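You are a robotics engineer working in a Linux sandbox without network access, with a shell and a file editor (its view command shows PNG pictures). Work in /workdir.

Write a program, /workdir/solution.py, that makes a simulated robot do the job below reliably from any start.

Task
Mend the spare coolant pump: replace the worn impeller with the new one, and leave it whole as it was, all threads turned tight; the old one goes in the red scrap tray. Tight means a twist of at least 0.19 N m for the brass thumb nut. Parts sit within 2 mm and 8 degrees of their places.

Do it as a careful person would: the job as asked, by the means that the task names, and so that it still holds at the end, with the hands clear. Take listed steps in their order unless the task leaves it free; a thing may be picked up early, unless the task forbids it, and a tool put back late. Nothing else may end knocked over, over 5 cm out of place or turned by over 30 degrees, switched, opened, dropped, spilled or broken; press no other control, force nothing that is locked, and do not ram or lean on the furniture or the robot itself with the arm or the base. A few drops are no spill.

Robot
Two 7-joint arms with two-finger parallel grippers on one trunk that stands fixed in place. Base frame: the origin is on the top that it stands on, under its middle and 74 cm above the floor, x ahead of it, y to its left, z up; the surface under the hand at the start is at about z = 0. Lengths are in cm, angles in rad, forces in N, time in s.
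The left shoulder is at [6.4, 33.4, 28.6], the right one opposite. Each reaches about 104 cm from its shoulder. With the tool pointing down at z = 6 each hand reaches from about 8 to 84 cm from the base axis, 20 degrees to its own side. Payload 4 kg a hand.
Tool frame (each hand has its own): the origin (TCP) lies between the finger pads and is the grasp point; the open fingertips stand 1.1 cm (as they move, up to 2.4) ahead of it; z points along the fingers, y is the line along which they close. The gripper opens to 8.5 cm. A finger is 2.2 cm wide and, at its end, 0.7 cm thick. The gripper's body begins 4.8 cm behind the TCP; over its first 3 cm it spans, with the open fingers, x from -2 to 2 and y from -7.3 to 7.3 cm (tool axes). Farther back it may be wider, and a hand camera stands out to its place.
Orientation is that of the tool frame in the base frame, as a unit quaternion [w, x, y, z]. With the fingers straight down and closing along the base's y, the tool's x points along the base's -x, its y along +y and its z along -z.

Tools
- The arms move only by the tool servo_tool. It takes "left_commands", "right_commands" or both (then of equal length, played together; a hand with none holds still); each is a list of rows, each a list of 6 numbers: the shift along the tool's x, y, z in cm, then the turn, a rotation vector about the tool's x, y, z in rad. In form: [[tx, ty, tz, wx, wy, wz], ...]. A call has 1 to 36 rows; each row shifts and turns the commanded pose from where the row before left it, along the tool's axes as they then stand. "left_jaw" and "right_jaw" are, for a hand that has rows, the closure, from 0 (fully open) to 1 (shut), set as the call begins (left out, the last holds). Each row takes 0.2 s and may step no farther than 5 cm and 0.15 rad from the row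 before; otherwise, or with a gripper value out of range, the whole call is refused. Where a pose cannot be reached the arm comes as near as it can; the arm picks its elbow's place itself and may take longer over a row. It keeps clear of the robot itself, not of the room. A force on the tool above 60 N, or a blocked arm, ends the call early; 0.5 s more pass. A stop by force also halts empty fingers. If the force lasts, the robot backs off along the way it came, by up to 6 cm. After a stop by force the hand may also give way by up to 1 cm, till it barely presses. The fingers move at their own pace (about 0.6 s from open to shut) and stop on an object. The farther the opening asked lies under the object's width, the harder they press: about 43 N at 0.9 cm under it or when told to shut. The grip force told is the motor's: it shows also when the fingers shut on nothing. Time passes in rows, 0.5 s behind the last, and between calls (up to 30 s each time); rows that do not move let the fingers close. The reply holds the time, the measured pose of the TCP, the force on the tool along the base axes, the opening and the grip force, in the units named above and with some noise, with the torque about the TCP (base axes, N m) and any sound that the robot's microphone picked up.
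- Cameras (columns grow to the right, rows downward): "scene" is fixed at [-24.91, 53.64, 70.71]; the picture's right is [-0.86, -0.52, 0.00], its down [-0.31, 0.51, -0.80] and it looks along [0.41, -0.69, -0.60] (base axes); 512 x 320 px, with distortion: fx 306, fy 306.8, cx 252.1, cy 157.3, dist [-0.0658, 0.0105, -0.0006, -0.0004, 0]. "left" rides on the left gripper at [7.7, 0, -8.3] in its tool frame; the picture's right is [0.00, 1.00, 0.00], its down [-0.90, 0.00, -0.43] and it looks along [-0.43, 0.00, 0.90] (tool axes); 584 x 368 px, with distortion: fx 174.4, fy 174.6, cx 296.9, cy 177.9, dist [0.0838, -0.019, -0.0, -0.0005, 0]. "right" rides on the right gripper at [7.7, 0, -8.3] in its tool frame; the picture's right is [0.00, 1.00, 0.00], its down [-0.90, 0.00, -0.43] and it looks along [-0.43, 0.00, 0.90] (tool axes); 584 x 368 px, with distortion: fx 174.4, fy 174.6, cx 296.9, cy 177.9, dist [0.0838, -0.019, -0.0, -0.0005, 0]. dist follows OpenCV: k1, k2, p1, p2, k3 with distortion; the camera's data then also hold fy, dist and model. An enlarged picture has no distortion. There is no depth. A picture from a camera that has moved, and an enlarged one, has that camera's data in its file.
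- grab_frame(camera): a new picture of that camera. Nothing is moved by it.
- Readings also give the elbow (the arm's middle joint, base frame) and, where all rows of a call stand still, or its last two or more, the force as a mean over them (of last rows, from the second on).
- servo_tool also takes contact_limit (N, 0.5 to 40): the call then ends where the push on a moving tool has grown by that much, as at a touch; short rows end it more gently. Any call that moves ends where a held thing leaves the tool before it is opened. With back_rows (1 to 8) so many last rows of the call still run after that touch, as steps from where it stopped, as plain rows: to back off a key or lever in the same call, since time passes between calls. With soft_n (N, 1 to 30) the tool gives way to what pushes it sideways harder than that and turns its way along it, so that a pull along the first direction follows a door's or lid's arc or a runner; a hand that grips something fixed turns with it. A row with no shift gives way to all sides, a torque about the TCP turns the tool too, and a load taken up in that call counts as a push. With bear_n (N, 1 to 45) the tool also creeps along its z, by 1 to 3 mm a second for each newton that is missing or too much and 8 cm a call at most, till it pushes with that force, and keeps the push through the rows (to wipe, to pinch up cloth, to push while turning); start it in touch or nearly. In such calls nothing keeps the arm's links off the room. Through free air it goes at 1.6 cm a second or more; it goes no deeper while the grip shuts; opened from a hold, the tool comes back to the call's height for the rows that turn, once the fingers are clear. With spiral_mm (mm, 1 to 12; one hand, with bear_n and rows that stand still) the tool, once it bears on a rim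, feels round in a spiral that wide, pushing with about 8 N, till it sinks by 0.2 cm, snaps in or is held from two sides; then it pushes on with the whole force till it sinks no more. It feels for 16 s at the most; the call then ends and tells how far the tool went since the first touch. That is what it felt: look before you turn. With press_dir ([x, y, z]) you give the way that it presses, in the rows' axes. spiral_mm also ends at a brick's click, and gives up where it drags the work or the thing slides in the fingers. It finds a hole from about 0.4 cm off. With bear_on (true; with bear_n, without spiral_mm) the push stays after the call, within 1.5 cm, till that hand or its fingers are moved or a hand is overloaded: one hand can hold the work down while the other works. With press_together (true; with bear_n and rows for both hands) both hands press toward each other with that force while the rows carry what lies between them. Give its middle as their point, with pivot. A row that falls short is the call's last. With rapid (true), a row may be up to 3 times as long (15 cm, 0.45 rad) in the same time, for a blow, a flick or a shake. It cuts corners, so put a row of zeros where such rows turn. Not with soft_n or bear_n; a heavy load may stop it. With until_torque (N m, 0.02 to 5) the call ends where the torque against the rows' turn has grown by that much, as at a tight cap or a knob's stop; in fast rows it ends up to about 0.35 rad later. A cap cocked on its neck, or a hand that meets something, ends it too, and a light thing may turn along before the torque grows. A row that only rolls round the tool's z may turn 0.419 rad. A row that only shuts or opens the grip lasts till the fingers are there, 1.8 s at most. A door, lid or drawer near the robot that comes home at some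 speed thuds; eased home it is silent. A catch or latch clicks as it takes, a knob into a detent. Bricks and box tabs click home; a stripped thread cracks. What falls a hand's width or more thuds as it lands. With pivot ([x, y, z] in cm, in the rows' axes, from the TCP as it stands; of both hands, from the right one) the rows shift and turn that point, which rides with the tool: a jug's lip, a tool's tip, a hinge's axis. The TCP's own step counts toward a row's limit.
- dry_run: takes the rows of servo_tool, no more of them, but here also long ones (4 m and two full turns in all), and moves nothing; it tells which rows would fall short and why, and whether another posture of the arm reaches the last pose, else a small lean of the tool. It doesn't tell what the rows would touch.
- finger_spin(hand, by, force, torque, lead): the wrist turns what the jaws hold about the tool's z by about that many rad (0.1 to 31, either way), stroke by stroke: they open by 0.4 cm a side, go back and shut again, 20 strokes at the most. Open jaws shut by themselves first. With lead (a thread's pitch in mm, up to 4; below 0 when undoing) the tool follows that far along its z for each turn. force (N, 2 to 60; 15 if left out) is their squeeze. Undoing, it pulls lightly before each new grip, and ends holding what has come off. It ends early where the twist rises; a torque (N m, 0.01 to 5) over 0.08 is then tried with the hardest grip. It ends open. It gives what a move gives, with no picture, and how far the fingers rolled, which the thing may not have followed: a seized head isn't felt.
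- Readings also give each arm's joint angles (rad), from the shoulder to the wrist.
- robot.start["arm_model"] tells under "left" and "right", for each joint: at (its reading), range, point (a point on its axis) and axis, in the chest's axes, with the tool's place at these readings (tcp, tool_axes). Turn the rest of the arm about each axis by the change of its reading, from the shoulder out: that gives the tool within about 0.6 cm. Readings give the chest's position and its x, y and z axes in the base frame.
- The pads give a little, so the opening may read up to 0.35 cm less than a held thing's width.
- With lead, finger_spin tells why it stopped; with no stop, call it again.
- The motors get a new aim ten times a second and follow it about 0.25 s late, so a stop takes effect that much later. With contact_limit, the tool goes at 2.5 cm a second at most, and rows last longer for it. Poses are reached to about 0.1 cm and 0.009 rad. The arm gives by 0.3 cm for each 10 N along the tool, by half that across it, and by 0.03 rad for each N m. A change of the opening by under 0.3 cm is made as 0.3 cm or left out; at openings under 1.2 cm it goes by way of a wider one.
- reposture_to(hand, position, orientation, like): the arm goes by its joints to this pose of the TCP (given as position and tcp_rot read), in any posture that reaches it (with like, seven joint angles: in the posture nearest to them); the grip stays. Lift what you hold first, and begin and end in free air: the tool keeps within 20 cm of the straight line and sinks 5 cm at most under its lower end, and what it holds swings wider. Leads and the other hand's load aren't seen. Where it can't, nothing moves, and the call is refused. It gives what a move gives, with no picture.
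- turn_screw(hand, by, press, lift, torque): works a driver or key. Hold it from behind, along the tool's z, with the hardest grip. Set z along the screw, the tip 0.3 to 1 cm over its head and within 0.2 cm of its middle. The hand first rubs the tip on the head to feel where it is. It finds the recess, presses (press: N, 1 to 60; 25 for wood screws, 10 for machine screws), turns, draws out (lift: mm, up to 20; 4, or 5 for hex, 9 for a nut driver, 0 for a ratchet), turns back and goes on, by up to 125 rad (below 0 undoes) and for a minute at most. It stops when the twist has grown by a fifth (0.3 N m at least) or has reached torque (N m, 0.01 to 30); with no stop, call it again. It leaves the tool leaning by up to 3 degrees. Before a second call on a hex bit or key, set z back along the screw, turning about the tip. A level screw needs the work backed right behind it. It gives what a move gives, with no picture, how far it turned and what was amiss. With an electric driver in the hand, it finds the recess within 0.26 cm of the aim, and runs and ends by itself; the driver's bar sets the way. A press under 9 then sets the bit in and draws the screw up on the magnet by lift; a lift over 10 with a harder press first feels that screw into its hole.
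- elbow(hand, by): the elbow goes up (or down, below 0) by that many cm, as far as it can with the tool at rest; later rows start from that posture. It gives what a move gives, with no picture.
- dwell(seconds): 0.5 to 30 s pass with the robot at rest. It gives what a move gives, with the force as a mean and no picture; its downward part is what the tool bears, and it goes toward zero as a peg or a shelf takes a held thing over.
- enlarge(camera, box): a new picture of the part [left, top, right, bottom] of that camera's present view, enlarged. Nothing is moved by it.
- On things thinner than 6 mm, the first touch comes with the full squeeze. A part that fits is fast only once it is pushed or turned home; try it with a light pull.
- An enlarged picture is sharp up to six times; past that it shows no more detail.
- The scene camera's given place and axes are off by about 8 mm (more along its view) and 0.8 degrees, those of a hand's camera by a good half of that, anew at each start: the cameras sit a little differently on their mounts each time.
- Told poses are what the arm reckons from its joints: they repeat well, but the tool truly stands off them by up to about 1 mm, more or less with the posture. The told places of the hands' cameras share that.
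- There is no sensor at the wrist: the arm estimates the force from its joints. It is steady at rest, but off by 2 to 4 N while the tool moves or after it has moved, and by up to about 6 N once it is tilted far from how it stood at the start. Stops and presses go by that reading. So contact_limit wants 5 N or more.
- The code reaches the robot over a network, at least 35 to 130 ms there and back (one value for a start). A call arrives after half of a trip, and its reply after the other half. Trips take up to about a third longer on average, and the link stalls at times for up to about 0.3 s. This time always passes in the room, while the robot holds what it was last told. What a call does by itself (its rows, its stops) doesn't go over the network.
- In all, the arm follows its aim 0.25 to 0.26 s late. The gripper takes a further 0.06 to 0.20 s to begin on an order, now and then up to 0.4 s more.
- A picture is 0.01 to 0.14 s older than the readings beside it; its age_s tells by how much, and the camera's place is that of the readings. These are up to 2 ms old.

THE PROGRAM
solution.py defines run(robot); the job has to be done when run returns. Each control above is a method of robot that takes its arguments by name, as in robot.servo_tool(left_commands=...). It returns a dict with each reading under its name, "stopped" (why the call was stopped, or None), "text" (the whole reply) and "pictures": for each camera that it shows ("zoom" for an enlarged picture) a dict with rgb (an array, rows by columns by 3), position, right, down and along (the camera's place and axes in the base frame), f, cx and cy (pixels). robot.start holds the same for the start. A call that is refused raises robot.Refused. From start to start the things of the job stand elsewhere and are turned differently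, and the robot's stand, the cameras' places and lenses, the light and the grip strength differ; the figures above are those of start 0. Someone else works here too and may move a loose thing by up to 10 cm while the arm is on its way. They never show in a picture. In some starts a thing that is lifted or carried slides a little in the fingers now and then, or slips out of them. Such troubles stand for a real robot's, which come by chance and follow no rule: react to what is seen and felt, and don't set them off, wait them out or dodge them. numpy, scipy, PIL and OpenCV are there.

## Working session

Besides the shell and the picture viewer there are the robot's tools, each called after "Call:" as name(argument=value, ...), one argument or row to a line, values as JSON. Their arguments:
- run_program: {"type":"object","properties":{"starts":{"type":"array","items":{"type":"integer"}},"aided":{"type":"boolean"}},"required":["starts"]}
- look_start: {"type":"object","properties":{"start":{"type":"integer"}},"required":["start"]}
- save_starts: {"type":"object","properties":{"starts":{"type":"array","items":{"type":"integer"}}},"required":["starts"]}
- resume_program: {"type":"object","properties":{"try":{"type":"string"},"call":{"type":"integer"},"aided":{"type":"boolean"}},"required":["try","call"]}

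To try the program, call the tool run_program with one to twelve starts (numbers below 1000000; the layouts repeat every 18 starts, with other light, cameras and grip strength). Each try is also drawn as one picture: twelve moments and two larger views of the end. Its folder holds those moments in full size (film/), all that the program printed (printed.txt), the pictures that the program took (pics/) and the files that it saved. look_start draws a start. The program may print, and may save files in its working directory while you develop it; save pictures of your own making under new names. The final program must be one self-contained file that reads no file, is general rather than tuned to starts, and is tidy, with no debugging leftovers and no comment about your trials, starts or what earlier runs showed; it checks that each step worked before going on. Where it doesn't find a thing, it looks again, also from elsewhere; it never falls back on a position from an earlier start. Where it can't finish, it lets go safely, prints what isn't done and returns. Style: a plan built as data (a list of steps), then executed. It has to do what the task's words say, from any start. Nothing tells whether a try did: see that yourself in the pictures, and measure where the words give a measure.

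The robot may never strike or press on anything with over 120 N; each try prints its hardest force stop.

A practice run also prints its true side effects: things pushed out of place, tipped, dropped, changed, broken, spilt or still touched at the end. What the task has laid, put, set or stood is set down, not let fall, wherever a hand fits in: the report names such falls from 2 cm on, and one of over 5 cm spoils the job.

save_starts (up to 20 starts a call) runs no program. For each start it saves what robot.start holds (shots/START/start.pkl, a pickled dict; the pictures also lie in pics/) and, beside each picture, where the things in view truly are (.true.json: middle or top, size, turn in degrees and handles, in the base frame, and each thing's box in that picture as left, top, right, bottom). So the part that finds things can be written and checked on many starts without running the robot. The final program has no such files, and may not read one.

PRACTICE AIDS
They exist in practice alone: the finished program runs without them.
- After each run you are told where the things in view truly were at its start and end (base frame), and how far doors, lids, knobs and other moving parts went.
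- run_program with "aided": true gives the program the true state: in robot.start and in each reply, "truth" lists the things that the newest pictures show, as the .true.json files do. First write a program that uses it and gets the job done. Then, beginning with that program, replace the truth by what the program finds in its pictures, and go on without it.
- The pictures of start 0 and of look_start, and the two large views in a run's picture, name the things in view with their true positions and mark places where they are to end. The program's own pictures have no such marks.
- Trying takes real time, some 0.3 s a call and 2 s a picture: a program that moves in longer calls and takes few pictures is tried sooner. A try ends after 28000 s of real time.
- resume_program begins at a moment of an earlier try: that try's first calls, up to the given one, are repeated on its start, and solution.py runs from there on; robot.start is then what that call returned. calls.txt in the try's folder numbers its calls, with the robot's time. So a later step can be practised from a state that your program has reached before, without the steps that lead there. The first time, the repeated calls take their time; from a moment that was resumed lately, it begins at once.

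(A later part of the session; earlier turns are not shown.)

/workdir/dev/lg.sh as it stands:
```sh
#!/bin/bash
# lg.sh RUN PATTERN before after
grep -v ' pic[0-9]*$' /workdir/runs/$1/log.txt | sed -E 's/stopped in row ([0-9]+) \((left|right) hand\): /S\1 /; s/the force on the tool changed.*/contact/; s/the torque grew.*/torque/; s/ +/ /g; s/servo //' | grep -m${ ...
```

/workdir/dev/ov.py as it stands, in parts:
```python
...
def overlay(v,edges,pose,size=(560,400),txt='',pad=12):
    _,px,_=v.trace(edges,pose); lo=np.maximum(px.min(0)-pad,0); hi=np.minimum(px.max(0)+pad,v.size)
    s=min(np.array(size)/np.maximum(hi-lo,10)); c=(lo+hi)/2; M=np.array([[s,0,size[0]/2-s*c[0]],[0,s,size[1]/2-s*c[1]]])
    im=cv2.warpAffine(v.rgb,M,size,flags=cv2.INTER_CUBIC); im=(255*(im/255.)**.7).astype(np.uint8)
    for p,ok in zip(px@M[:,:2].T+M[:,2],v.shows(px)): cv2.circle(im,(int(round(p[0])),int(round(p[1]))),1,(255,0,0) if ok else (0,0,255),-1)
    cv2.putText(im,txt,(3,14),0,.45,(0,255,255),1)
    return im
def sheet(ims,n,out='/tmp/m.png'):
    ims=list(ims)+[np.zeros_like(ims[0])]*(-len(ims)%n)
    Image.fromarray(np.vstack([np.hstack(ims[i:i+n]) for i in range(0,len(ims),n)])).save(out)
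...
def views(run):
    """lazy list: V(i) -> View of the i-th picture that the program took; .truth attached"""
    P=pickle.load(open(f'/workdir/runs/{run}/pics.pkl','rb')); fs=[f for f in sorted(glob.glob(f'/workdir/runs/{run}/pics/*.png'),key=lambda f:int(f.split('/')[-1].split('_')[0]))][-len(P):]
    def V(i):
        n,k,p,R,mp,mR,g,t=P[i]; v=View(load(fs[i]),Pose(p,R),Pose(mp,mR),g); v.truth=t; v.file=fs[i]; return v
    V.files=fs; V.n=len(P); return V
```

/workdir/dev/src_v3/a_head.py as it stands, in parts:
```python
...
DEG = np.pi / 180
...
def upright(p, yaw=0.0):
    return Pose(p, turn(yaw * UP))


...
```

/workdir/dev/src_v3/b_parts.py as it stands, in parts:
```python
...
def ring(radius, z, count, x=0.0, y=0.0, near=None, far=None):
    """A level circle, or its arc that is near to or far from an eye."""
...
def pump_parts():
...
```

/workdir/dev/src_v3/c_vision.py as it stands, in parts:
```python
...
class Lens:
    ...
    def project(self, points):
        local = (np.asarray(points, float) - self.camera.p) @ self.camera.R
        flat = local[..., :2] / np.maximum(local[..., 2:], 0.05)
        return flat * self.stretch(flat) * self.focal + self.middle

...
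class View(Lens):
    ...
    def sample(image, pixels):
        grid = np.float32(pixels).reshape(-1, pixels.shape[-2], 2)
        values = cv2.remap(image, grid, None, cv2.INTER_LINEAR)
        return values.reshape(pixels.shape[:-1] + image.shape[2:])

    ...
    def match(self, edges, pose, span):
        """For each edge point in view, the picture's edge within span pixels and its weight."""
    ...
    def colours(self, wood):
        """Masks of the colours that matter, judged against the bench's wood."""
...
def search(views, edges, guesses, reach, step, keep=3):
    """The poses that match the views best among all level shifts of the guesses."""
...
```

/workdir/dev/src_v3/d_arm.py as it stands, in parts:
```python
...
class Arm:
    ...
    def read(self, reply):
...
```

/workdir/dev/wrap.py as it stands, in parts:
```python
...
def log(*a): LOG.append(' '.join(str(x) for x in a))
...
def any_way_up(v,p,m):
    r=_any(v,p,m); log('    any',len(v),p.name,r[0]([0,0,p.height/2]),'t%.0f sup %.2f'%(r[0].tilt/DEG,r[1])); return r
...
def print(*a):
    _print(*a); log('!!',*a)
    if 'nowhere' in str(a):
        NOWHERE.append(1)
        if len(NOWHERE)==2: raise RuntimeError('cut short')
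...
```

```bash
cd /workdir && W=200 dev/lg.sh 036_start24 'does not go down' 0 32 | tail -26; echo; for s in 66 27 33 25 21 37 38 40 44 47 49; do echo "== $s"; W=200 dev/lg.sh 036_start$s '== step 10' 9 0 | grep -v '==' | grep -v 'locate' | cut -c1-130; done
```

```text
 locate edges [-4.58 22.5 -0.03] y-179.3 t0.0 sup 1.00 d [-0.08 0.03 -0.03]
 inspect cover [-4.58 22.5 0. ] y-179.3 t0.0 true [([-4.6, 22.5, 1.8], -179.0, 0)]
 #293 t540.9 r 12 [-4.66 22.54 7.56] y119.7 t0.1 F [-1.5 1.2 0. ] g 5.15 0 e53 
 locate edges [-4.59 22.54 -0.02] y-179.5 t0.0 sup 0.99 d [-0. 0.03 -0.02]
 inspect cover [-4.59 22.54 0. ] y-179.5 t0.0 true [([-4.6, 22.5, 1.8], -179.0, 0)]
 #296 t544.6 r 9 [-4.57 22.5 3.5 ] y120.1 t0.1 F [-1.9 1.8 1.6] g 5.15 0 e51 
 #297 t546.3 r 1 [-4.55 22.49 3.5 ] y120.1 t0.1 F [-1. 1.3 2.5] g 3.74 39 e51 
 #298 t547.5 r 3 [-4.59 22.44 4.51] y120.1 t0.1 F [-1.6 0.9 -1.2] g 3.74 39 e51 
 carry cover 27 (13,13,1) (13,13,5) (8,9,14) (0,0,14) rows 21
 #300 t553.6 r 27 [ 8.8 9.98 17.97] y29.7 t0.2 F [-3.9 0.2 -1.6] g 3.74 39 e66 
 locate cover_edges [ 8.86 10.01 14.43] y90.3 t0.2 sup 0.94 d [ 0.01 -0.02 0. ]
 held [0.05 0.01 3.5 ] y-60.7 t0.1 true [([8.8, 10.0, 16.2], 90.0, 0)]
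 #303 t555.7 r 1 [ 8.73 9.98 17.21] y29.2 t0.2 F [-2. 1.5 -2.1] g 3.74 38 e66 
 #304 t560.6 r 21 [ 8.77 10.01 14.41] y29.5 t0.2 F [-1.4 0.2 -1.7] g 3.74 39 e65 ['S21 contact
 #305 t561.8 r 1 [ 8.77 10.02 14.42] y29.5 t0.2 F [-1.4 0.3 -0.1] g 5.15 0 e65 
 #306 t563.0 r 3 [ 8.71 10.04 18.41] y29.5 t0.1 F [-0.2 1.2 -0.4] g 5.15 0 e66 
 locate edges [ 8.82 10.04 10.89] y90.2 t0.1 sup 0.94 d [-0.01 0.07 -0.01]
 inspect cover [ 8.82 10.04 10.9 ] y90.2 t0.0 true [([8.8, 10.1, 12.7], 90.0, 0)]
== step 10 screw the far nut tight at call 308 t 564.1 cpu 36
 #310 t567.2 r 11 [17.38 20.85 6.71] y-0.2 t0.1 F [-1.1 1.1 -0.1] g 3.74 0 e57 
 locate edges [17.57 20.97 0.02] y-0.2 t0.0 sup 0.88 d [0.13 0.1 0.02]
 inspect far nut [17.57 20.97 0. ] y-0.2 t0.0 true [([16.4, -3.0, 0.8], 35.0, 0), ([17.6, 21.0, 0.8], -143.0, 0)]
 #313 t570.9 r 9 [17.55 20.91 2.65] y-0.2 t0.1 F [-0.6 2.3 -0.9] g 3.74 0 e55 
 #314 t572.1 r 1 [17.56 20.91 2.66] y0.3 t0.1 F [-0.1 2.5 -0.4] g 2.45 38 e55 
 #315 t573.2 r 3 [17.6 20.92 3.66] y0.3 t0.1 F [-0.5 1.8 -1.1] g 2.45 39 e55 
 carry far nut 20 (11,-9,1) (11,-9,5) (9,-2,14) (6,0,14) rows 8

== 66
 #285 t580.2 r 13 [13.79 19.86 17.98] y-0.1 t0.2 F [ 0.3 2.1 -1.4] g 3.74 39 e61 
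 held [-0.09 0.01 3.55] y-90.3 t0.1 true [([13.8, 20.0, 16.2], 90.0, 0)]
 #288 t582.3 r 1 [13.88 19.92 17.19] y-0.1 t0.2 F [-1.4 0.4 -0.6] g 3.74 40 e61 
 #289 t587.4 r 21 [13.79 19.95 14.47] y-0.6 t0.1 F [ 0.1 -0.6 -1.5] g 3.74 40 e60 ['S21 contact
 #290 t588.6 r 1 [13.79 19.96 14.48] y-0.6 t0.2 F [ 0.2 -0.5 0.6] g 5.15 0 e60 
 #291 t589.7 r 3 [13.82 19.96 18.5 ] y-0.6 t0.2 F [ 0.2 0.8 -1.5] g 5.15 0 e61 
 inspect cover [13.71 19.96 10.9 ] y90.0 t0.0 true [([13.8, 20.0, 12.7], 90.0, 0)]
== 27
 #319 t623.5 l 2 [ 11.17 -10.04 18.02] y45.4 t0.3 F [ 0.3 0.1 -1.9] g 3.8 49 e67 
 held [-0. -0.02 3.56] y135.3 t0.3 true [([11.2, -10.1, 16.2], 90.0, 0)]
 #322 t625.5 l 1 [ 11.25 -10.01 17.23] y45.5 t0.3 F [-0.7 -1.4 -1.7] g 3.8 49 e67 
 #323 t630.5 l 21 [11.25 -9.99 14.48] y45.5 t0.3 F [-0.9 0. -1.4] g 3.8 49 e66 ['S21 contact
 #324 t631.7 l 1 [ 11.25 -10. 14.49] y45.5 t0.3 F [-0.7 -0.2 0.4] g 5.12 0 e66 
 #325 t632.8 l 3 [11.23 -9.98 18.44] y45.4 t0.2 F [-2. -0.6 -1.4] g 5.12 0 e67 
 inspect cover [ 11.26 -10.03 10.9 ] y-89.5 t0.0 true [([11.3, -10.0, 12.7], 90.0, 0)]
== 33
 #278 t558.9 r 3 [13.78 15. 17.83] y-29.2 t0.4 F [ 0.5 -0.1 -3.3] g 3.76 44 e64 ['stops so far: 1']
 held [0.02 0. 3.59] y-118.9 t0.3 true [([13.7, 14.9, 16.1], -90.0, 0)]
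 #281 t561.0 r 1 [13.74 15.04 17.2 ] y-29.1 t0.5 F [ 1.5 -0.8 -3.5] g 3.76 44 e64 ['stops so far: 1']
 #282 t565.8 r 21 [13.74 15.07 14.49] y-29.1 t0.3 F [ 0.8 -0.7 -3.1] g 3.76 45 e63 ['stops so far: 1', 'S21 contact
 #283 t566.8 r 1 [13.75 15.08 14.5 ] y-29.1 t0.3 F [ 0.8 -0.8 -1.2] g 5.17 0 e63 ['stops so far: 1']
 #284 t568.0 r 3 [13.71 15.05 18.51] y-29.1 t0.3 F [ 0.8 0.2 -2. ] g 5.17 0 e64 ['stops so far: 1']
 inspect cover [13.75 15.06 10.9 ] y90.0 t0.0 true [([13.8, 15.1, 12.7], -90.0, 0)]
== 25
 #243 t494.2 r 29 [ 8.81 9.98 17.94] y-0.1 t0.4 F [-0.3 -1.3 -0.6] g 3.76 43 e67 
 held [0.02 0.01 3.54] y-90.3 t0.2 true [([8.8, 10.0, 16.2], 90.0, 0)]
 #246 t496.2 r 1 [ 8.74 9.97 17.23] y-0.6 t0.2 F [-0.3 -0.8 -0.7] g 3.76 43 e66 
 #247 t501.2 r 21 [ 8.74 10.03 14.5 ] y-0.6 t0.2 F [-0.4 -0.2 -0.3] g 3.76 43 e66 ['S21 contact
 #248 t502.2 r 1 [ 8.73 10.04 14.51] y-0.5 t0.2 F [-0.6 -0.1 1.4] g 5.15 0 e66 
 #249 t503.4 r 3 [ 8.71 10.01 18.45] y-0.5 t0.3 F [-1.4 0.3 -0.2] g 5.15 0 e67 
 inspect cover [ 8.73 10.06 10.9 ] y89.9 t0.0 true [([8.8, 10.0, 12.7], 90.0, 0)]
== 21
 #246 t488.1 l 16 [11.21 -9.94 17.71] y-0.2 t0.3 F [ 1.9 0. -0.6] g 3.75 39 e67 
 held [-0.09 -0.01 3.46] y90.0 t0.3 true [([11.1, -10.0, 16.1], -90.0, 0)]
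 #249 t490.1 l 1 [11.31 -9.93 17.08] y-0.2 t0.3 F [-0.5 0.4 2.2] g 3.75 39 e66 
 #250 t495.0 l 21 [ 11.33 -10.01 14.36] y-0.2 t0.3 F [-0.4 0.1 1. ] g 3.75 38 e66 ['S21 contact
 #251 t496.0 l 1 [ 11.33 -10.02 14.38] y-0.2 t0.3 F [-0.3 0.2 2.9] g 5.15 0 e66 
 #252 t497.2 l 3 [ 11.33 -10. 18.4 ] y-0.2 t0.3 F [-0.6 -0.2 0.8] g 5.15 0 e67 
 inspect cover [ 11.2 -10.02 10.9 ] y-90.2 t0.0 true [([11.2, -10.1, 12.7], -90.0, 0)]
== 37
 #273 t545.0 r 14 [13.84 15.04 17.84] y-0.1 t0.4 F [ 1. -0.3 -1.1] g 3.76 37 e65 
 held [-0.02 0. 3.54] y-90.2 t0.2 true [([13.8, 15.0, 16.2], 90.0, 0)]
 #276 t547.2 r 1 [13.87 15.06 17.2 ] y-0.1 t0.3 F [ 0. -0.1 -0.8] g 3.76 36 e64 
 #277 t552.3 r 21 [13.85 15.09 14.44] y-0.1 t0.3 F [-0.2 0.1 -0.9] g 3.76 36 e64 ['S21 contact
 #278 t553.3 r 1 [13.85 15.08 14.46] y-0.1 t0.3 F [0.1 0.5 0.9] g 5.17 0 e64 
 #279 t554.5 r 3 [13.87 15.07 18.43] y-0.1 t0.3 F [ 0.1 -0.6 -0.1] g 5.17 0 e65 
 inspect cover [13.83 15.1 10.9 ] y90.1 t0.0 true [([13.8, 15.1, 12.7], 90.0, 0)]
== 38
 #244 t510.1 r 13 [13.78 4.99 17.86] y-0.2 t0.3 F [-2.4 1.3 -1.8] g 3.76 40 e66 
 held [0.01 0.01 3.48] y-89.9 t0.1 true [([13.8, 5.0, 16.1], 90.0, 0)]
 #247 t512.3 r 1 [13.75 5. 17.14] y-0.2 t0.3 F [-1.7 -0.8 -1.1] g 3.76 40 e66 
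 #248 t517.4 r 21 [13.79 5.01 14.4 ] y0.1 t0.1 F [-2. -1.7 -1.6] g 3.76 40 e65 ['S21 contact
 #249 t518.4 r 1 [13.79 5.02 14.4 ] y0.1 t0.1 F [-2.4 -1.5 0.5] g 5.17 0 e65 
 #250 t519.6 r 3 [13.8 5.02 18.38] y0.1 t0.2 F [-1. 0.7 0. ] g 5.17 0 e66 
 inspect cover [13.77 5.04 10.9 ] y90.2 t0.0 true [([13.7, 5.0, 12.7], 90.0, 0)]
== 40
 #218 t437.0 l 13 [ 11.12 -10.01 17.85] y-0.3 t0.3 F [ 0.5 0.2 -2. ] g 3.75 40 e67 
 held [0.07 0.01 3.51] y89.7 t0.2 true [([11.2, -10.0, 16.1], -90.0, 0)]
 #221 t439.1 l 1 [11.17 -9.99 17.23] y-0.3 t0.2 F [ 0. 1.1 -1.5] g 3.75 40 e66 
 #222 t444.1 l 21 [ 11.17 -10.01 14.42] y-0.3 t0.3 F [-0.7 0.5 -0.6] g 3.75 40 e66 ['S21 contact
 #223 t445.1 l 1 [ 11.17 -10.02 14.45] y-0.3 t0.3 F [-0.7 0.4 1.6] g 5.15 0 e66 
 #224 t446.4 l 3 [ 11.2 -10. 18.49] y-0.3 t0.3 F [-0.4 -0.6 -0.2] g 5.15 0 e67 
 inspect cover [ 11.21 -10. 10.9 ] y-90.0 t0.0 true [([11.2, -10.0, 12.7], -90.0, 0)]
== 44
 #221 t437.2 l 13 [ 11.15 -10.01 17.88] y-0.3 t0.2 F [ 0.7 -0.9 -1.7] g 3.76 40 e67 
 held [ 0.09 -0.01 3.55] y89.9 t0.3 true [([11.2, -10.0, 16.1], -90.0, 0)]
 #224 t439.3 l 1 [ 11.06 -10.03 17.26] y-0.3 t0.2 F [ 0.2 -1.4 -2.2] g 3.76 40 e67 
 #225 t444.2 l 21 [ 11.05 -10.03 14.42] y-0.3 t0.2 F [-2.4 -1. -0.4] g 3.76 40 e66 ['S21 contact
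 #226 t445.4 l 1 [ 11.05 -10.04 14.44] y-0.3 t0.2 F [-2.1 -1.6 1.3] g 5.16 0 e66 
 #227 t446.6 l 3 [ 11.08 -10.03 18.47] y-0.3 t0.3 F [-1. -1. 0.6] g 5.16 0 e67 
 inspect cover [ 11.12 -10.04 10.9 ] y-90.2 t0.0 true [([11.1, -10.0, 12.7], -90.0, 0)]
== 47
 #222 t456.5 r 13 [13.78 4.94 17.86] y-0.5 t0.4 F [ 0.1 -2.1 -1.1] g 3.75 39 e68 
 held [0.03 0. 3.45] y-90.1 t0.2 true [([13.8, 4.9, 16.3], 90.0, 0)]
 #225 t458.8 r 1 [13.83 5. 17.15] y-0.0 t0.5 F [ 0.8 -0.4 -0.5] g 3.75 40 e68 
 #226 t463.9 r 21 [13.82 5.06 14.36] y0.0 t0.3 F [ 0.3 -1.4 -0.6] g 3.75 38 e67 ['S21 contact
 #227 t464.9 r 1 [13.83 5.07 14.37] y0.0 t0.3 F [ 0.3 -1.6 1.1] g 5.15 0 e67 
 #228 t466.1 r 3 [13.85 5.04 18.33] y0.0 t0.3 F [-0.7 -0.9 -1.2] g 5.15 0 e68 
 inspect cover [13.84 5.05 10.9 ] y90.1 t0.0 true [([13.8, 5.1, 12.7], 90.0, 0)]
== 49
 #244 t474.9 r 13 [13.66 15.03 17.69] y30.0 t0.2 F [-1.5 -2.2 -0.2] g 3.76 45 e65 
 held [-0.01 -0. 3.44] y-60.2 t0.1 true [([13.7, 15.0, 16.1], 90.0, 0)]
 #247 t476.9 r 1 [13.78 14.98 17.11] y30.0 t0.1 F [-1.8 -0.7 1. ] g 3.76 46 e64 
 #248 t481.7 r 21 [13.76 15. 14.37] y30.0 t0.1 F [-1.9 -0.7 1.6] g 3.76 45 e64 ['S21 contact
 #249 t482.7 r 1 [13.76 15. 14.38] y30.0 t0.1 F [-1.9 -0.8 3.2] g 5.16 0 e64 
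 #250 t483.8 r 3 [13.75 15.08 18.39] y30.0 t0.1 F [-1.6 -1.5 0.6] g 5.16 0 e65 
 inspect cover [13.72 15. 10.9 ] y90.3 t0.0 true [([13.8, 15.0, 12.7], 90.0, 0)]
```

```bash
cd /workdir && W=200 dev/lg.sh 036_start33 'did not get where' 6 22; echo ======; W=200 dev/lg.sh 036_start37 'not on its seat' 12 50
```

```text
 #128 t301.4 r 10 [13.78 14.98 18.51] y0.1 t0.3 F [ 1.7 -1.1 -2.5] g 5.17 0 e65 
 #129 t303.8 r 9 [13.78 14.95 14.37] y0.1 t0.4 F [ 1.4 -0.5 -1. ] g 5.17 0 e64 
 #130 t305.4 r 1 [13.79 14.99 14.37] y0.1 t0.4 F [ 0.5 0. -1.9] g 3.76 45 e64 
 #131 t307.8 r 9 [13.79 14.96 17.98] y0.1 t0.4 F [ 1.2 -0.3 -3.1] g 3.81 45 e65 
 carry cover 57 (-0,-0,15) (-12,3,15) (-36,16,18) (-26,23,5) rows 45
 #133 t314.6 r 36 [13.21 13.26 19.68] y0.2 t12.9 F [ 1.9 3.3 -1.4] g 3.81 44 e68 ['stops so far: 1', 'S6 the arm was blocked; the commanded pose is now the measured one']
!! lift off the cover: the arm did not get where it was sent
 #134 t315.9 r 11 [13.2 13.16 21.69] y0.2 t13.0 F [ 0.4 0.1 -1.7] g 0.0 36 e69 ['stops so far: 1', 'S5 the held thing left the tool; the commanded pose is now the measured one']
!! lift off the cover: the cover slipped out of the fingers
 #135 t316.9 r 1 [13.21 13.17 21.65] y0.2 t13.0 F [ 0.6 -0.1 -2.1] g 1.28 0 e68 ['stops so far: 1']
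 #136 t319.5 r 10 [13.19 13.13 26.7 ] y0.2 t13.0 F [ 0.7 0. -1.4] g 1.28 0 e69 ['stops so far: 1']
 #138 t321.2 r 4 [13.29 13.9 27.09] y0.0 t0.1 F [ 0.4 -0.8 -1.2] g 1.28 0 e67 ['stops so far: 1']
 locate cover_edges [10.34 15.48 10.53] y-175.0 t29.3 sup 0.28 d [-0.11 0.25 -0.2 ]
 any 1 cover [11.05 14.96 12.11] t29 sup 0.29
 examine cover [13.79 15.01 12.8 ] -> None true [([12.9, 14.7, 14.2], 97.0, 11)]
 locate cover_edges [10.31 15.38 10.51] y2.3 t29.4 sup 0.29 d [-0.04 0.11 -0.01]
 any 1 cover [11.02 14.9 12.01] t29 sup 0.31
 examine cover [13.29 15.16 12.8 ] -> None true [([12.9, 14.7, 14.2], 97.0, 11)]
 locate cover_edges [ 7.53 13.77 1.06] y144.4 t19.1 sup 0.17 d [ 0.05 -0.2 0.44]
 any 1 cover [ 8.01 14.14 2.91] t20 sup 0.18
 examine cover [ 9.27 15.9 1.2 ] -> None true [([12.9, 14.7, 14.2], 97.0, 11)]
 locate cover_edges [17.81 11.61 1.87] y96.5 t11.4 sup 0.21 d [-0.05 -0.03 0.09]
 any 1 cover [17.84 11.26 3.58] t12 sup 0.20
 examine cover [18.03 14.93 1.2 ] -> None true [([12.9, 14.7, 14.2], 97.0, 11)]
 locate cover_edges [3.63 3.57 8.08] y116.7 t25.1 sup 0.27 d [ 0.2 0.01 -0.01]
 any 1 cover [4.1 4.18 9.74] t26 sup 0.29
 examine cover [ 6.24 3.05 12.8 ] -> None true [([12.9, 14.7, 14.2], 97.0, 11)]
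 #151 t338.6 r 25 [13.31 13.9 27.11] y164.9 t0.3 F [ 0.2 -0.1 -1.5] g 1.28 0 e66 ['stops so far: 1']
 locate cover_edges [13.19 14.95 12.38] y96.8 t11.5 sup 0.95 d [-0.07 -0.03 0.38]
======
 #190 t406.1 r 1 [ 2.05 21.59 4.02] y0.0 t0.2 F [ 1.1 -0.3 1. ] g 2.2 37 e56 
 #191 t407.2 r 3 [ 2.11 21.61 5.09] y0.0 t0.1 F [-0.2 -0.3 -2.6] g 2.2 37 e56 
 carry new impeller 24 (7,12,1) (7,12,5) (5,9,14) (0,0,14) rows 7
 #193 t410.4 r 12 [13.68 14.91 18.41] y-20.6 t0.0 F [-0.5 0.1 -1.2] g 2.2 37 e65 
 locate impeller_edges [13.78 15.01 14.42] y89.9 t0.4 sup 0.85 d [-0.02 0.05 -0.01]
 held [-0.03 -0.01 4.03] y-110.5 t0.3 true [([13.7, 15.0, 15.7], 0.0, 0)]
 #196 t412.6 r 1 [13.78 14.97 17.09] y-20.6 t0.1 F [ 1. 0.1 -1.6] g 2.2 36 e64 
 #197 t419.0 r 28 [13.85 14.99 13.34] y-20.6 t0.3 F [3. 0. 1.9] g 2.2 37 e63 ['S28 contact
 #198 t420.0 r 1 [13.73 14.98 13.34] y-20.6 t0.6 F [ 1.2 0. -0.2] g 3.47 0 e63 
 #199 t421.2 r 3 [13.73 14.92 17.34] y-20.6 t0.6 F [ 0.1 0.6 -1.4] g 3.47 0 e64 
 locate edges [13.89 14.99 9.33] y81.8 t0.0 sup 0.53 d [ 0.07 -0.04 0.03]
 inspect new impeller None true [([13.8, 15.0, 10.6], 0.0, 0)]
!! fit the new impeller: the new impeller is not on its seat
 #202 t423.6 r 1 [13.74 14.94 17.3 ] y-20.6 t0.6 F [ 0. 0.6 -1.3] g 4.81 0 e64 
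 #203 t426.2 r 10 [13.69 14.96 22.33] y-20.6 t0.6 F [ 1.1 0. -0.5] g 4.81 0 e66 
 #205 t428.1 r 5 [13.65 14.97 27.06] y0.2 t0.2 F [ 0.4 0.4 -0.4] g 4.81 0 e66 
 any 1 new impeller [14.37 15.01 11.45] t177 sup 0.89
 #210 t433.4 r 2 [13.86 15.03 21.78] y0.1 t0.3 F [ 0.5 -0.2 1. ] g 4.81 0 e65 
 #214 t438.5 r 15 [13.82 15.05 21.82] y89.8 t0.2 F [-0.6 0.2 0.3] g 4.81 0 e64 
 any 2 new impeller [13.87 15.23 10.27] t172 sup 0.65
 examine new impeller [13.82 15.02 12.8 ] -> [13.87 15.23 10.27] t172 b-158 true [([13.8, 15.0, 10.6], 0.0, 0)]
 #218 t459.0 r 13 [14.03 15.29 16.8 ] y22.3 t0.2 F [-0.8 -0.2 0. ] g 6.88 0 e64 
 #219 t461.7 r 9 [13.98 15.22 12.7 ] y21.8 t0.2 F [ 0. -0.6 0.4] g 6.88 0 e63 
 #220 t463.1 r 1 [14.18 15.2 13.21] y21.8 t0.3 F [ 1.3 -2.4 8. ] g 2.2 37 e63 
!! fit the new impeller: the fingers did not close on the new impeller
 #221 t464.5 r 1 [14.18 15.19 13.2 ] y21.9 t0.2 F [0. 1.1 0.1] g 3.47 0 e63 
 #222 t467.1 r 10 [14.04 15.29 17.79] y21.9 t0.2 F [0.7 0.3 0.9] g 3.47 0 e64 
 #224 t469.4 r 7 [14.08 15.29 26.99] y-15.1 t0.3 F [-0.1 0.5 0.5] g 3.47 0 e66 
 any 1 new impeller [14.6 14.87 12.18] t179 sup 0.96
 #229 t474.2 r 2 [13.8 15.02 21.77] y-14.9 t0.1 F [-0.7 0.2 1.6] g 3.47 0 e66 
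 #233 t479.8 r 17 [13.8 14.99 21.74] y89.8 t0.0 F [0. 1.3 0.9] g 3.47 0 e64 
 locate impeller_edges [13.81 14.91 9.36] y1.4 t2.8 sup 0.60 d [ 0. -0.01 -0.05]
 any 2 new impeller [13.8 14.97 10.67] t3 sup 0.59
 examine new impeller [13.82 15.02 12.8 ] -> [13.8 14.97 10.67] t3 b86 true [([13.8, 15.0, 10.6], 0.0, 0)]
 locate edges [13.81 15.01 9.29] y90.1 t0.0 sup 0.77 d [-0.01 -0.02 -0.01]
 inspect new impeller [13.81 15.01 9.3 ] y90.1 t0.0 true [([13.8, 15.0, 10.6], 0.0, 0)]
== step 7 put on the shaft cap at call 237 t 496.3 cpu 60
 #239 t501.1 r 19 [25.47 20.97 6.67] y-0.1 t0.5 F [1.2 0.1 0.2] g 2.88 0 e56 
 locate edges [25.48 20.96 0.03] y89.6 t0.1 sup 0.93 d [-0. 0. 0.03]
 inspect cap [25.48 20.96 0. ] y89.6 t0.0 true [([25.5, 20.9, 0.7], 90.0, 0)]
 #242 t504.9 r 9 [25.44 20.93 2.59] y0.2 t0.3 F [0.4 1.7 2.1] g 2.88 0 e54 
 #243 t505.9 r 1 [25.43 20.93 2.7 ] y0.2 t0.3 F [-0.5 1.5 2.2] g 1.57 37 e54 
 #244 t507.1 r 3 [25.4 20.94 3.72] y0.2 t0.3 F [-1. 1.2 -0.8] g 1.57 37 e54 
 carry cap 23 (6,-12,1) (6,-12,5) (4,-8,14) (0,0,14) rows 7
 #246 t510.3 r 12 [13.71 14.93 17.09] y0.2 t0.3 F [ 1.1 1. -0.1] g 1.57 37 e64 
 locate cap_edges [13.81 14.9 14.36] y89.6 t0.2 sup 0.98 d [ 0.02 -0.06 -0.01]
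 held [0.07 0.01 2.71] y-89.4 t0.2 true [([13.8, 14.9, 15.1], 90.0, 1)]
 #249 t512.4 r 1 [13.71 15.01 15.83] y-0.2 t0.5 F [-0.1 0.3 1.1] g 1.57 37 e64 
 #250 t515.4 r 11 [13.72 15.08 14.74] y0.1 t0.2 F [-0.8 0. 1.2] g 1.57 37 e64 ['S11 contact
 #251 t516.4 r 1 [13.71 15.08 14.73] y0.1 t0.2 F [-0.9 0.6 0.1] g 2.92 0 e64 
 #252 t517.6 r 3 [13.72 15.03 18.71] y0.1 t0.1 F [-0.7 0. 0. ] g 2.92 0 e65 
 locate edges [13.77 15.02 11.97] y89.7 t0.0 sup 0.95 d [-0.05 0. 0.07]
 inspect cap [13.77 15.02 11.9 ] y89.7 t0.0 true [([13.8, 15.0, 12.7], 90.0, 0)]
== step 8 press the shaft cap home at call 254 t 518.7 cpu 60
 locate edges [13.76 15.02 11.98] y89.7 t0.0 sup 0.97 d [-0.06 -0. 0.08]
 inspect cap [13.76 15.02 11.9 ] y89.7 t0.0 true [([13.8, 15.0, 12.7], 90.0, 0)]
 #258 t521.7 r 1 [13.84 15. 19.73] y-0.2 t0.3 F [ 0. 0.5 -0.5] g 0.0 26 e65 
 #259 t522.9 r 3 [13.82 15.06 16.43] y-0.2 t0.2 F [-1. 0.4 0.7] g 0.0 26 e64 
 #260 t528.2 r 30 [13.81 15.08 15.73] y-0.1 t0.2 F [ 1.2 -0.4 1.8] g 0.0 27 e64 ['heard: snap', 'S23 contact
 #261 t529.2 r 2 [13.82 14.95 19.66] y-0.1 t0.3 F [ 0. -0.5 0.6] g 0.0 26 e65 
 #262 t530.4 r 1 [13.8 14.96 19.64] y-0.1 t0.2 F [ 0.3 -0.6 0.9] g 2.88 0 e65 
 locate edges [13.82 15.03 11.95] y89.7 t0.0 sup 0.92 d [0. 0.01 0.05]
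 inspect cap [13.82 15.03 11.9 ] y89.7 t0.0 true [([13.8, 15.0, 12.6], 90.0, 0)]
```

```bash
cd /workdir && grep -n 'pic' runs/036_start37/log.txt | awk '$2>="#190" && $2<="#240"' | head -20; grep 'pic' runs/036_start33/log.txt | sed -n 14,30p; ls runs/036_start33/film; sed -n 128,137p runs/036_start33/calls.txt | cut -c1-250; cat runs/036_start33/printed.txt | cut -c1-300 | head -20
```

```text
22:  #23 enlarge pic7
192:  #195 enlarge pic29
199:  #201 enlarge pic30
206:  #206 grab_frame pic31
207:  #208 enlarge pic32
210:  #212 enlarge pic33
212:  #216 enlarge pic34
222:  #225 grab_frame pic35
223:  #227 enlarge pic36
226:  #231 enlarge pic37
228:  #235 enlarge pic38
232:  #237 enlarge pic39
  #75 grab_frame pic13
  #80 enlarge pic14
  #121 grab_frame pic15
  #126 enlarge pic16
  #139 grab_frame pic17
  #141 enlarge pic18
  #143 enlarge pic19
  #145 enlarge pic20
  #147 enlarge pic21
  #149 enlarge pic22
  #152 grab_frame pic23
  #154 enlarge pic24
  #158 enlarge pic25
  #162 enlarge pic26
  #171 grab_frame pic27
  #178 grab_frame pic28
  #180 enlarge pic29
00_0s.png
01_25s.png
02_71s.png
03_110s.png
04_149s.png
05_216s.png
06_272s.png
07_379s.png
08_473s.png
09_588s.png
10_816s.png
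11_897s.png
128 301.4 s servo_tool
129 303.8 s servo_tool
130 305.4 s servo_tool
131 307.8 s servo_tool
132 312.9 s dry_run
133 314.6 s servo_tool
134 315.9 s servo_tool
135 316.9 s servo_tool
136 319.5 s servo_tool
137 319.8 s dry_run
lift off the cover: the arm did not get where it was sent
lift off the cover: the cover slipped out of the fingers
done
```

```bash
cd /workdir && cat > /tmp/a.py <<'E'
exec(open('/workdir/dev/ov.py').read())
V=views('036_start37'); W=views('036_start33')
ims=[]
P=upright([13.81,15.01,9.3],90*DEG)
for i in (30,39,33,34):
    v=V(i); ims.append(overlay(v,impeller_edges,P,size=(584,368),txt=str(i)))
for i in (17,18):
    ims.append(cv2.resize(W(i).rgb,(584,368)))
sheet(ims,2)
E
python3 /tmp/a.py
```

```text
(no output)
```

View /tmp/m.png

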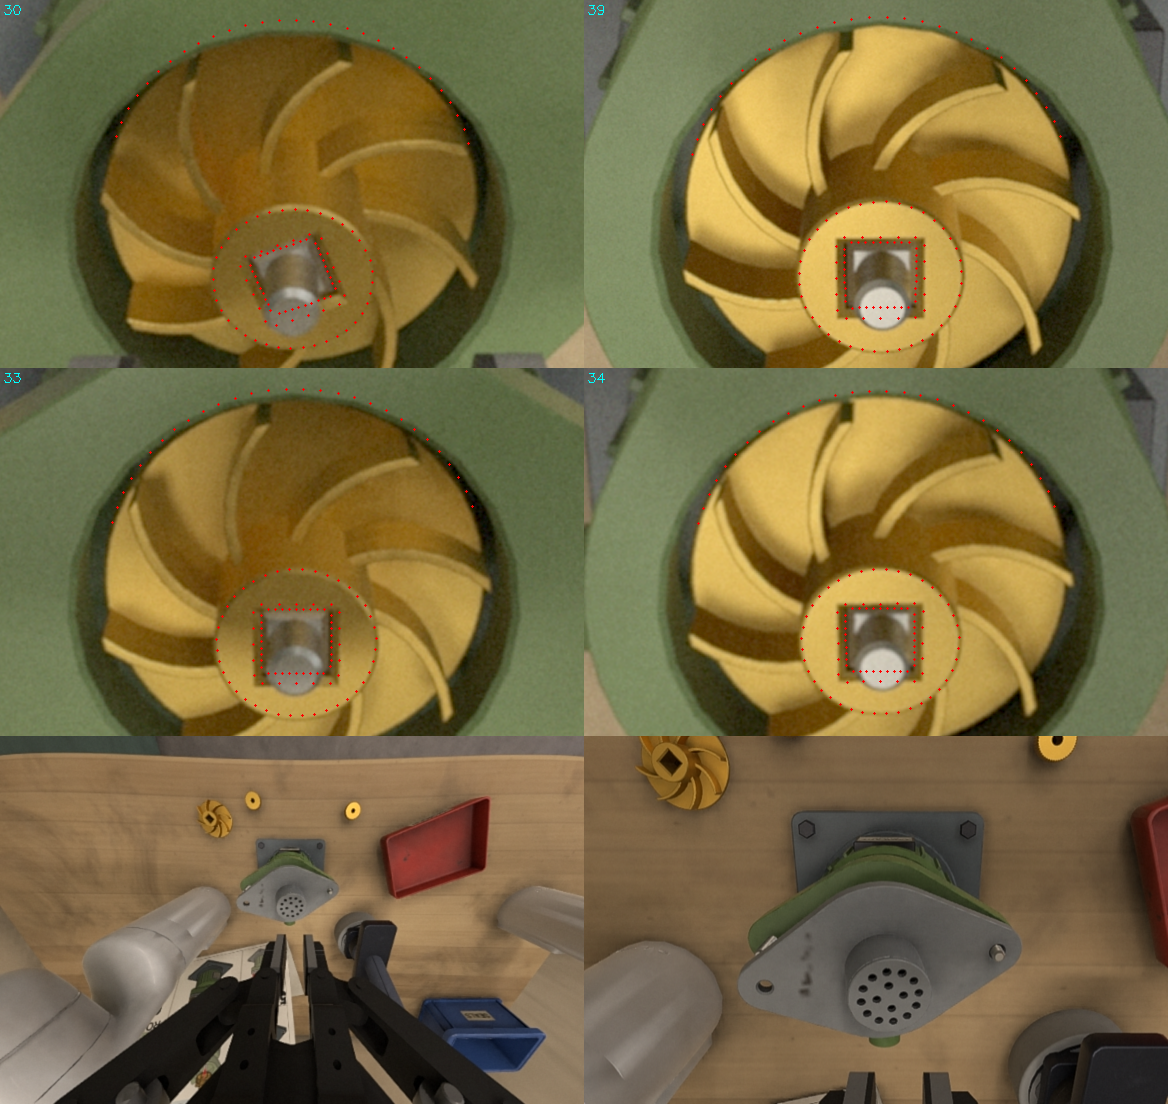

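```bash
cd /workdir && for r in runs/03[3-6]_start*; do grep -B1 'inspect new impeller' $r/log.txt | grep 'locate' | grep ' 9\.[0-9]* *\]' | sed -E "s/ +/ /g; s|^|${r#runs/}|"; done | cut -c1-110; echo; echo low supports in inspect/measure:; grep -h -A1 'locate' runs/036_start*/log.txt runs/033_start*/log.txt | grep -v '^--' | paste -sd'\n' | awk '/locate/{l=$0; next} /inspect|held/{print l " || " $0}' | sed -E 's/ +/ /g' | awk '{for(i=1;i<=NF;i++) if($i=="sup" && $(i+1)<0.72) print}' | cut -c1-200
```

```text
033_start23 locate edges [11.14 -9.99 9.3 ] y-89.9 t0.0 sup 0.80 d [-0.02 0.02 -0. ]
033_start27 locate edges [ 11.2 -10.01 9.29] y-90.0 t0.0 sup 0.73 d [ 0.01 -0.01 -0.01]
033_start28 locate edges [13.82 15. 9.32] y88.4 t0.0 sup 0.68 d [-0.04 0.01 0.02]
033_start32 locate edges [13.75 5.06 9.32] y91.6 t0.0 sup 0.62 d [0.02 0.08 0.02]
033_start33 locate edges [13.8 15.03 9.3 ] y90.4 t0.0 sup 0.69 d [0.01 0.02 0. ]
033_start34 locate edges [13.75 15.03 9.3 ] y90.2 t0.0 sup 0.81 d [-0.05 0.02 -0. ]
033_start35 locate edges [13.79 4.94 9.32] y91.2 t0.0 sup 0.65 d [-0. -0.05 0.02]
033_start36 locate edges [ 11.23 -10.03 9.31] y-89.8 t0.0 sup 0.78 d [-0.03 -0.03 0.01]
033_start66 locate edges [13.7 19.91 9.3 ] y90.7 t0.0 sup 0.66 d [-0.01 0. 0. ]
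036_start21 locate edges [11.2 -9.97 9.3 ] y-89.9 t0.0 sup 0.74 d [ 0.01 0.01 -0. ]
036_start24 locate edges [ 8.88 10.05 9.33] y93.4 t0.0 sup 0.58 d [0.06 0.07 0.03]
036_start25 locate edges [8.76 9.99 9.3 ] y89.8 t0.0 sup 0.79 d [ 0. -0.02 0. ]
036_start27 locate edges [ 11.17 -10.03 9.29] y-90.1 t0.0 sup 0.78 d [-0.03 -0.03 -0.01]
036_start33 locate edges [13.76 15.01 9.3 ] y90.3 t0.0 sup 0.70 d [-0.03 0. -0. ]
036_start37 locate edges [13.89 14.99 9.33] y81.8 t0.0 sup 0.53 d [ 0.07 -0.04 0.03]
036_start37 locate edges [13.81 15.01 9.29] y90.1 t0.0 sup 0.77 d [-0.01 -0.02 -0.01]
036_start38 locate edges [13.82 5.04 9.3 ] y90.3 t0.0 sup 0.74 d [ 0.01 0.02 -0. ]
036_start40 locate edges [ 11.24 -10. 9.29] y-91.5 t0.0 sup 0.72 d [ 0.01 -0.02 -0.01]
036_start44 locate edges [11.17 -9.98 9.28] y-89.6 t0.0 sup 0.78 d [-0. 0.02 -0.02]
036_start47 locate edges [13.84 4.96 9.29] y90.2 t0.0 sup 0.69 d [-0. -0.03 -0.01]
036_start49 locate edges [13.77 14.98 9.3 ] y90.7 t0.0 sup 0.70 d [ 0.01 -0.02 -0. ]
036_start66 locate edges [13.68 19.9 9.31] y89.6 t0.0 sup 0.69 d [-0.05 -0.01 0.01]

low supports in inspect/measure:
 locate edges [ 24.76 -10.55 -0.01] y-129.2 t0.0 sup 0.63 d [ 0.62 -0.02 -0.01] || inspect new impeller [ 24.76 -10.55 0. ] y-129.2 t0.0 true [([25.8, -10.8, 1.3], 50.0, 0)]
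 locate edges [ 8.88 10.05 9.33] y93.4 t0.0 sup 0.58 d [0.06 0.07 0.03] || inspect new impeller [ 8.88 10.05 9.3 ] y93.4 t0.0 true [([8.8, 10.0, 10.6], 0.0, 0)]
 locate edges [22.44 27.89 -0.02] y41.2 t0.1 sup 0.65 d [-0.19 0.17 -0.02] || inspect new impeller [22.44 27.89 0. ] y41.2 t0.0 true [([22.6, 28.1, 1.3], 41.0, 0)]
 locate edges [13.76 15.01 9.3 ] y90.3 t0.0 sup 0.70 d [-0.03 0. -0. ] || inspect new impeller [13.76 15.01 9.3 ] y90.3 t0.0 true [([13.8, 15.0, 10.6], 90.0, 0)]
 locate edges [ 1.8 21.56 0. ] y109.2 t0.0 sup 0.68 d [-0.19 0.05 0. ] || inspect new impeller [ 1.8 21.56 0. ] y109.2 t0.0 true [([2.1, 21.5, 1.3], 20.0, 0)]
 locate edges [13.89 14.99 9.33] y81.8 t0.0 sup 0.53 d [ 0.07 -0.04 0.03] || inspect new impeller None true [([13.8, 15.0, 10.6], 0.0, 0)]
 locate edges [ 15.2 -25.46 -0.02] y-75.8 t0.0 sup 0.62 d [-0.29 -0.33 -0.02] || inspect new impeller [ 15.2 -25.46 0. ] y-75.8 t0.0 true [([15.7, -26.3, 1.3], 104.0, 0)]
 locate edges [13.84 4.96 9.29] y90.2 t0.0 sup 0.69 d [-0. -0.03 -0.01] || inspect new impeller [13.84 4.96 9.3 ] y90.2 t0.0 true [([13.8, 5.0, 10.6], -90.0, 0)]
 locate edges [13.77 14.98 9.3 ] y90.7 t0.0 sup 0.70 d [ 0.01 -0.02 -0. ] || inspect new impeller [13.77 14.98 9.3 ] y90.7 t0.0 true [([13.8, 15.0, 10.6], 180.0, 0)]
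 locate edges [13.68 19.9 9.31] y89.6 t0.0 sup 0.69 d [-0.05 -0.01 0.01] || inspect new impeller [13.68 19.9 9.3 ] y89.6 t0.0 true [([13.8, 20.0, 10.6], -90.0, 0)]
 locate edges [ 24.73 -10.49 -0.01] y-129.8 t0.0 sup 0.63 d [ 0.37 0.07 -0.01] || inspect new impeller [ 24.73 -10.49 0. ] y-129.8 t0.0 true [([25.8, -10.8, 1.3], 50.0, 0)]
 locate edges [18.96 31.53 -0.02] y111.6 t0.0 sup 0.71 d [-0.26 0.24 -0.02] || inspect new impeller [18.96 31.53 0. ] y111.6 t0.0 true [([17.7, 32.1, 1.3], 112.0, 0)]
 locate edges [17.91 32.16 -0.01] y111.1 t0.0 sup 0.39 d [-1.05 0.63 -0.01] || inspect new impeller None true [([17.7, 32.1, 1.3], 112.0, 0)]
 locate edges [17.76 32.09 -0.02] y111.2 t0.1 sup 0.68 d [-0.3 0.02 -0.02] || inspect new impeller [17.76 32.09 0. ] y111.2 t0.0 true [([17.7, 32.1, 1.3], 112.0, 0)]
 locate edges [13.82 15. 9.32] y88.4 t0.0 sup 0.68 d [-0.04 0.01 0.02] || inspect new impeller [13.82 15. 9.3 ] y88.4 t0.0 true [([13.8, 15.0, 10.6], 90.0, 0)]
 locate edges [18.76 23.66 0. ] y55.4 t0.0 sup 0.16 d [0.64 0.55 0. ] || inspect new impeller None true [([25.6, 25.9, 1.3], 50.0, 0)]
 locate edges [13.75 5.06 9.32] y91.6 t0.0 sup 0.62 d [0.02 0.08 0.02] || inspect new impeller [13.75 5.06 9.3 ] y91.6 t0.0 true [([13.8, 5.0, 10.6], 90.0, 0)]
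 locate edges [22.45 27.9 -0.02] y41.2 t0.1 sup 0.68 d [-0.2 0.18 -0.02] || inspect new impeller [22.45 27.9 0. ] y41.2 t0.0 true [([22.6, 28.1, 1.3], 41.0, 0)]
 locate edges [13.8 15.03 9.3 ] y90.4 t0.0 sup 0.69 d [0.01 0.02 0. ] || inspect new impeller [13.8 15.03 9.3 ] y90.4 t0.0 true [([13.8, 15.0, 10.6], 90.0, 0)]
 locate edges [13.79 4.94 9.32] y91.2 t0.0 sup 0.65 d [-0. -0.05 0.02] || inspect new impeller [13.79 4.94 9.3 ] y91.2 t0.0 true [([13.8, 5.0, 10.6], -180.0, 0)]
 locate edges [23.36 55.04 0. ] y110.4 t0.1 sup 0.69 d [0.03 0.02 0. ] || inspect new impeller [23.36 55.04 0. ] y110.4 t0.0 true [([23.4, 55.1, 1.3], 110.0, 0)]
 locate edges [13.7 19.91 9.3 ] y90.7 t0.0 sup 0.66 d [-0.01 0. 0. ] || inspect new impeller [13.7 19.91 9.3 ] y90.7 t0.0 true [([13.8, 20.0, 10.6], -90.0, 0)]
```

```bash
cd /workdir && nproc && cat > dev/t_col.py <<'E'
exec(open('/workdir/dev/ov.py').read())
import re,zlib
from multiprocessing import Pool
def cases():
    for d in sorted(glob.glob('/workdir/runs/03[1-9]_start*')):
        run=d.split('/')[-1]; pics=[]; last=''
        try: L=open(d+'/log.txt').read().split('\n')
        except: continue
        for l in L:
            m=re.search(r'enlarge pic(\d+)',l)
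            if m: pics.append(int(m.group(1)))
            m=re.match(r'\s+examine (.*?) \[(.*?)\] -> (.*) true (.*)',l)
            if m and last.strip().startswith('any 2'): yield run,pics[-2:],m.group(1),np.array(m.group(2).split(),float),m.group(4)
            last=l
def one(c):
    run,ids,name,place,true=c
    V=views(run); vs=[V(i) for i in ids]; part=pump_parts()[name]
    S=pickle.loads(zlib.decompress(open(sorted(glob.glob(f'/workdir/runs/{run}/state[1-9]*.bin'))[0],'rb').read())); wood=S['bench']['wood']
    v0=V(ids[0]-1); slope=v0.camera.p-place
    low, high = (-2.4, 2.5) if place[2] > 5 else (0, 1.3 + part.breadth)
    middles = place + np.outer(np.arange(low, high, 0.4), slope / slope[2])
    pose,sup=any_way_up(vs,part,middles)
    sh=[]
    for v in vs:
        px=v.project(pose(ring(0.7*part.breadth,0.4,24)[:,:3])); sh.append(v.sample(np.float32(v.colours(wood)[part.colour]),px).mean())
    return f'{run[:3]}/{run[9:]:3} {ids[0]:3} {name:14}{np.round(pose([0,0,part.height/2]),1).tolist()} t{pose.tilt/DEG:.0f} s{sup:.2f} col {sh[0]:.2f} {sh[1]:.2f} {true}'
if __name__=='__main__':
    cv2.setNumThreads(1)
    for r in Pool(4).imap(one,list(cases())): print(r.replace(', ',','))
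E
OMP_NUM_THREADS=1 timeout 550 python3 dev/t_col.py
```

```text
2
033/21   42 cover         [56.2,27.6,3.0] t16 s0.24 col 0.39 0.62 [([23.4,-6.5,1.8],-164.0,180)]
033/21   69 cover         [56.3,27.4,3.2] t26 s0.24 col 0.58 0.60 [([23.4,-6.5,1.8],-164.0,180)]
033/24   23 far nut       [-22.0,55.8,2.5] t0 s0.01 col 0.00 0.00 [([18.0,-1.4,0.8],45.0,0),([63.2,69.3,-73.2],-71.0,0)]
033/24   29 far nut       [-41.6,21.8,0.9] t0 s0.01 col 0.00 0.00 [([18.0,-1.4,0.8],45.0,0),([63.2,69.3,-73.2],-71.0,0)]
033/24   39 far nut       [-21.7,55.6,2.9] t0 s0.01 col 0.00 0.00 [([18.0,-1.4,0.8],45.0,0),([63.2,69.3,-73.2],-71.0,0)]
033/25   33 cover         [-8.6,47.4,5.8] t26 s0.09 col 0.29 0.00 [([7.9,21.7,11.8],-81.0,12)]
033/33   47 far nut       [-20.6,22.4,0.4] t59 s0.06 col 0.00 0.00 [([24.0,4.5,0.8],32.0,0),([14.0,12.4,-73.2],123.0,180)]
033/33   54 far nut       [-20.6,23.7,2.2] t60 s0.07 col 0.00 0.00 [([24.0,4.5,0.8],32.0,0),([14.0,12.4,-73.2],123.0,180)]
033/33   62 far nut       [-19.7,22.5,0.4] t63 s0.00 col 0.00 0.00 [([24.0,4.5,0.8],32.0,0),([14.0,12.4,-73.2],123.0,180)]
036/21   30 new impeller  [25.7,-10.7,1.3] t0 s0.81 col 0.93 0.96 [([25.8,-10.8,1.3],52.0,0)]
036/24   17 far nut       [17.6,21.0,0.9] t2 s0.68 col 1.00 1.00 [([16.4,-3.0,0.8],35.0,0),([17.6,21.0,0.8],-143.0,0)]
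036/27   17 far nut       [-0.0,-19.3,0.8] t2 s0.77 col 1.00 1.00 [([30.0,7.6,0.8],6.0,0),([0.0,-19.3,0.8],40.0,0)]
036/27   21 cover         [24.3,-7.1,3.3] t48 s0.21 col 0.78 0.61 [([23.3,-8.7,1.8],-90.0,0)]
036/27   27 cover         [23.3,-8.6,1.7] t0 s0.95 col 0.97 1.00 [([23.3,-8.7,1.8],-90.0,0)]
036/27   41 new impeller  [28.5,-8.4,1.9] t13 s0.89 col 1.00 0.94 [([28.5,-8.5,1.9],125.0,13)]
036/27   46 new impeller  [34.6,-0.0,1.3] t0 s0.90 col 0.89 0.96 [([34.6,-0.1,1.3],118.0,0)]
036/33   25 cover         [12.9,14.7,14.2] t12 s0.93 col 1.00 1.00 [([12.9,14.7,14.2],97.0,11)]
036/33   30 cover         [-9.0,-10.3,1.8] t0 s1.00 col 1.00 1.00 [([-8.9,-10.3,1.8],-31.0,0)]
036/37   33 new impeller  [13.8,15.0,10.7] t3 s0.63 col 1.00 1.00 [([13.8,15.0,10.6],0.0,0)]
036/37   37 new impeller  [13.8,15.0,10.6] t2 s0.62 col 1.00 1.00 [([13.8,15.0,10.6],0.0,0)]
036/38   23 worn impeller [14.0,5.1,10.2] t168 s0.70 col 0.92 0.89 [([13.8,5.0,10.6],90.0,0)]
```

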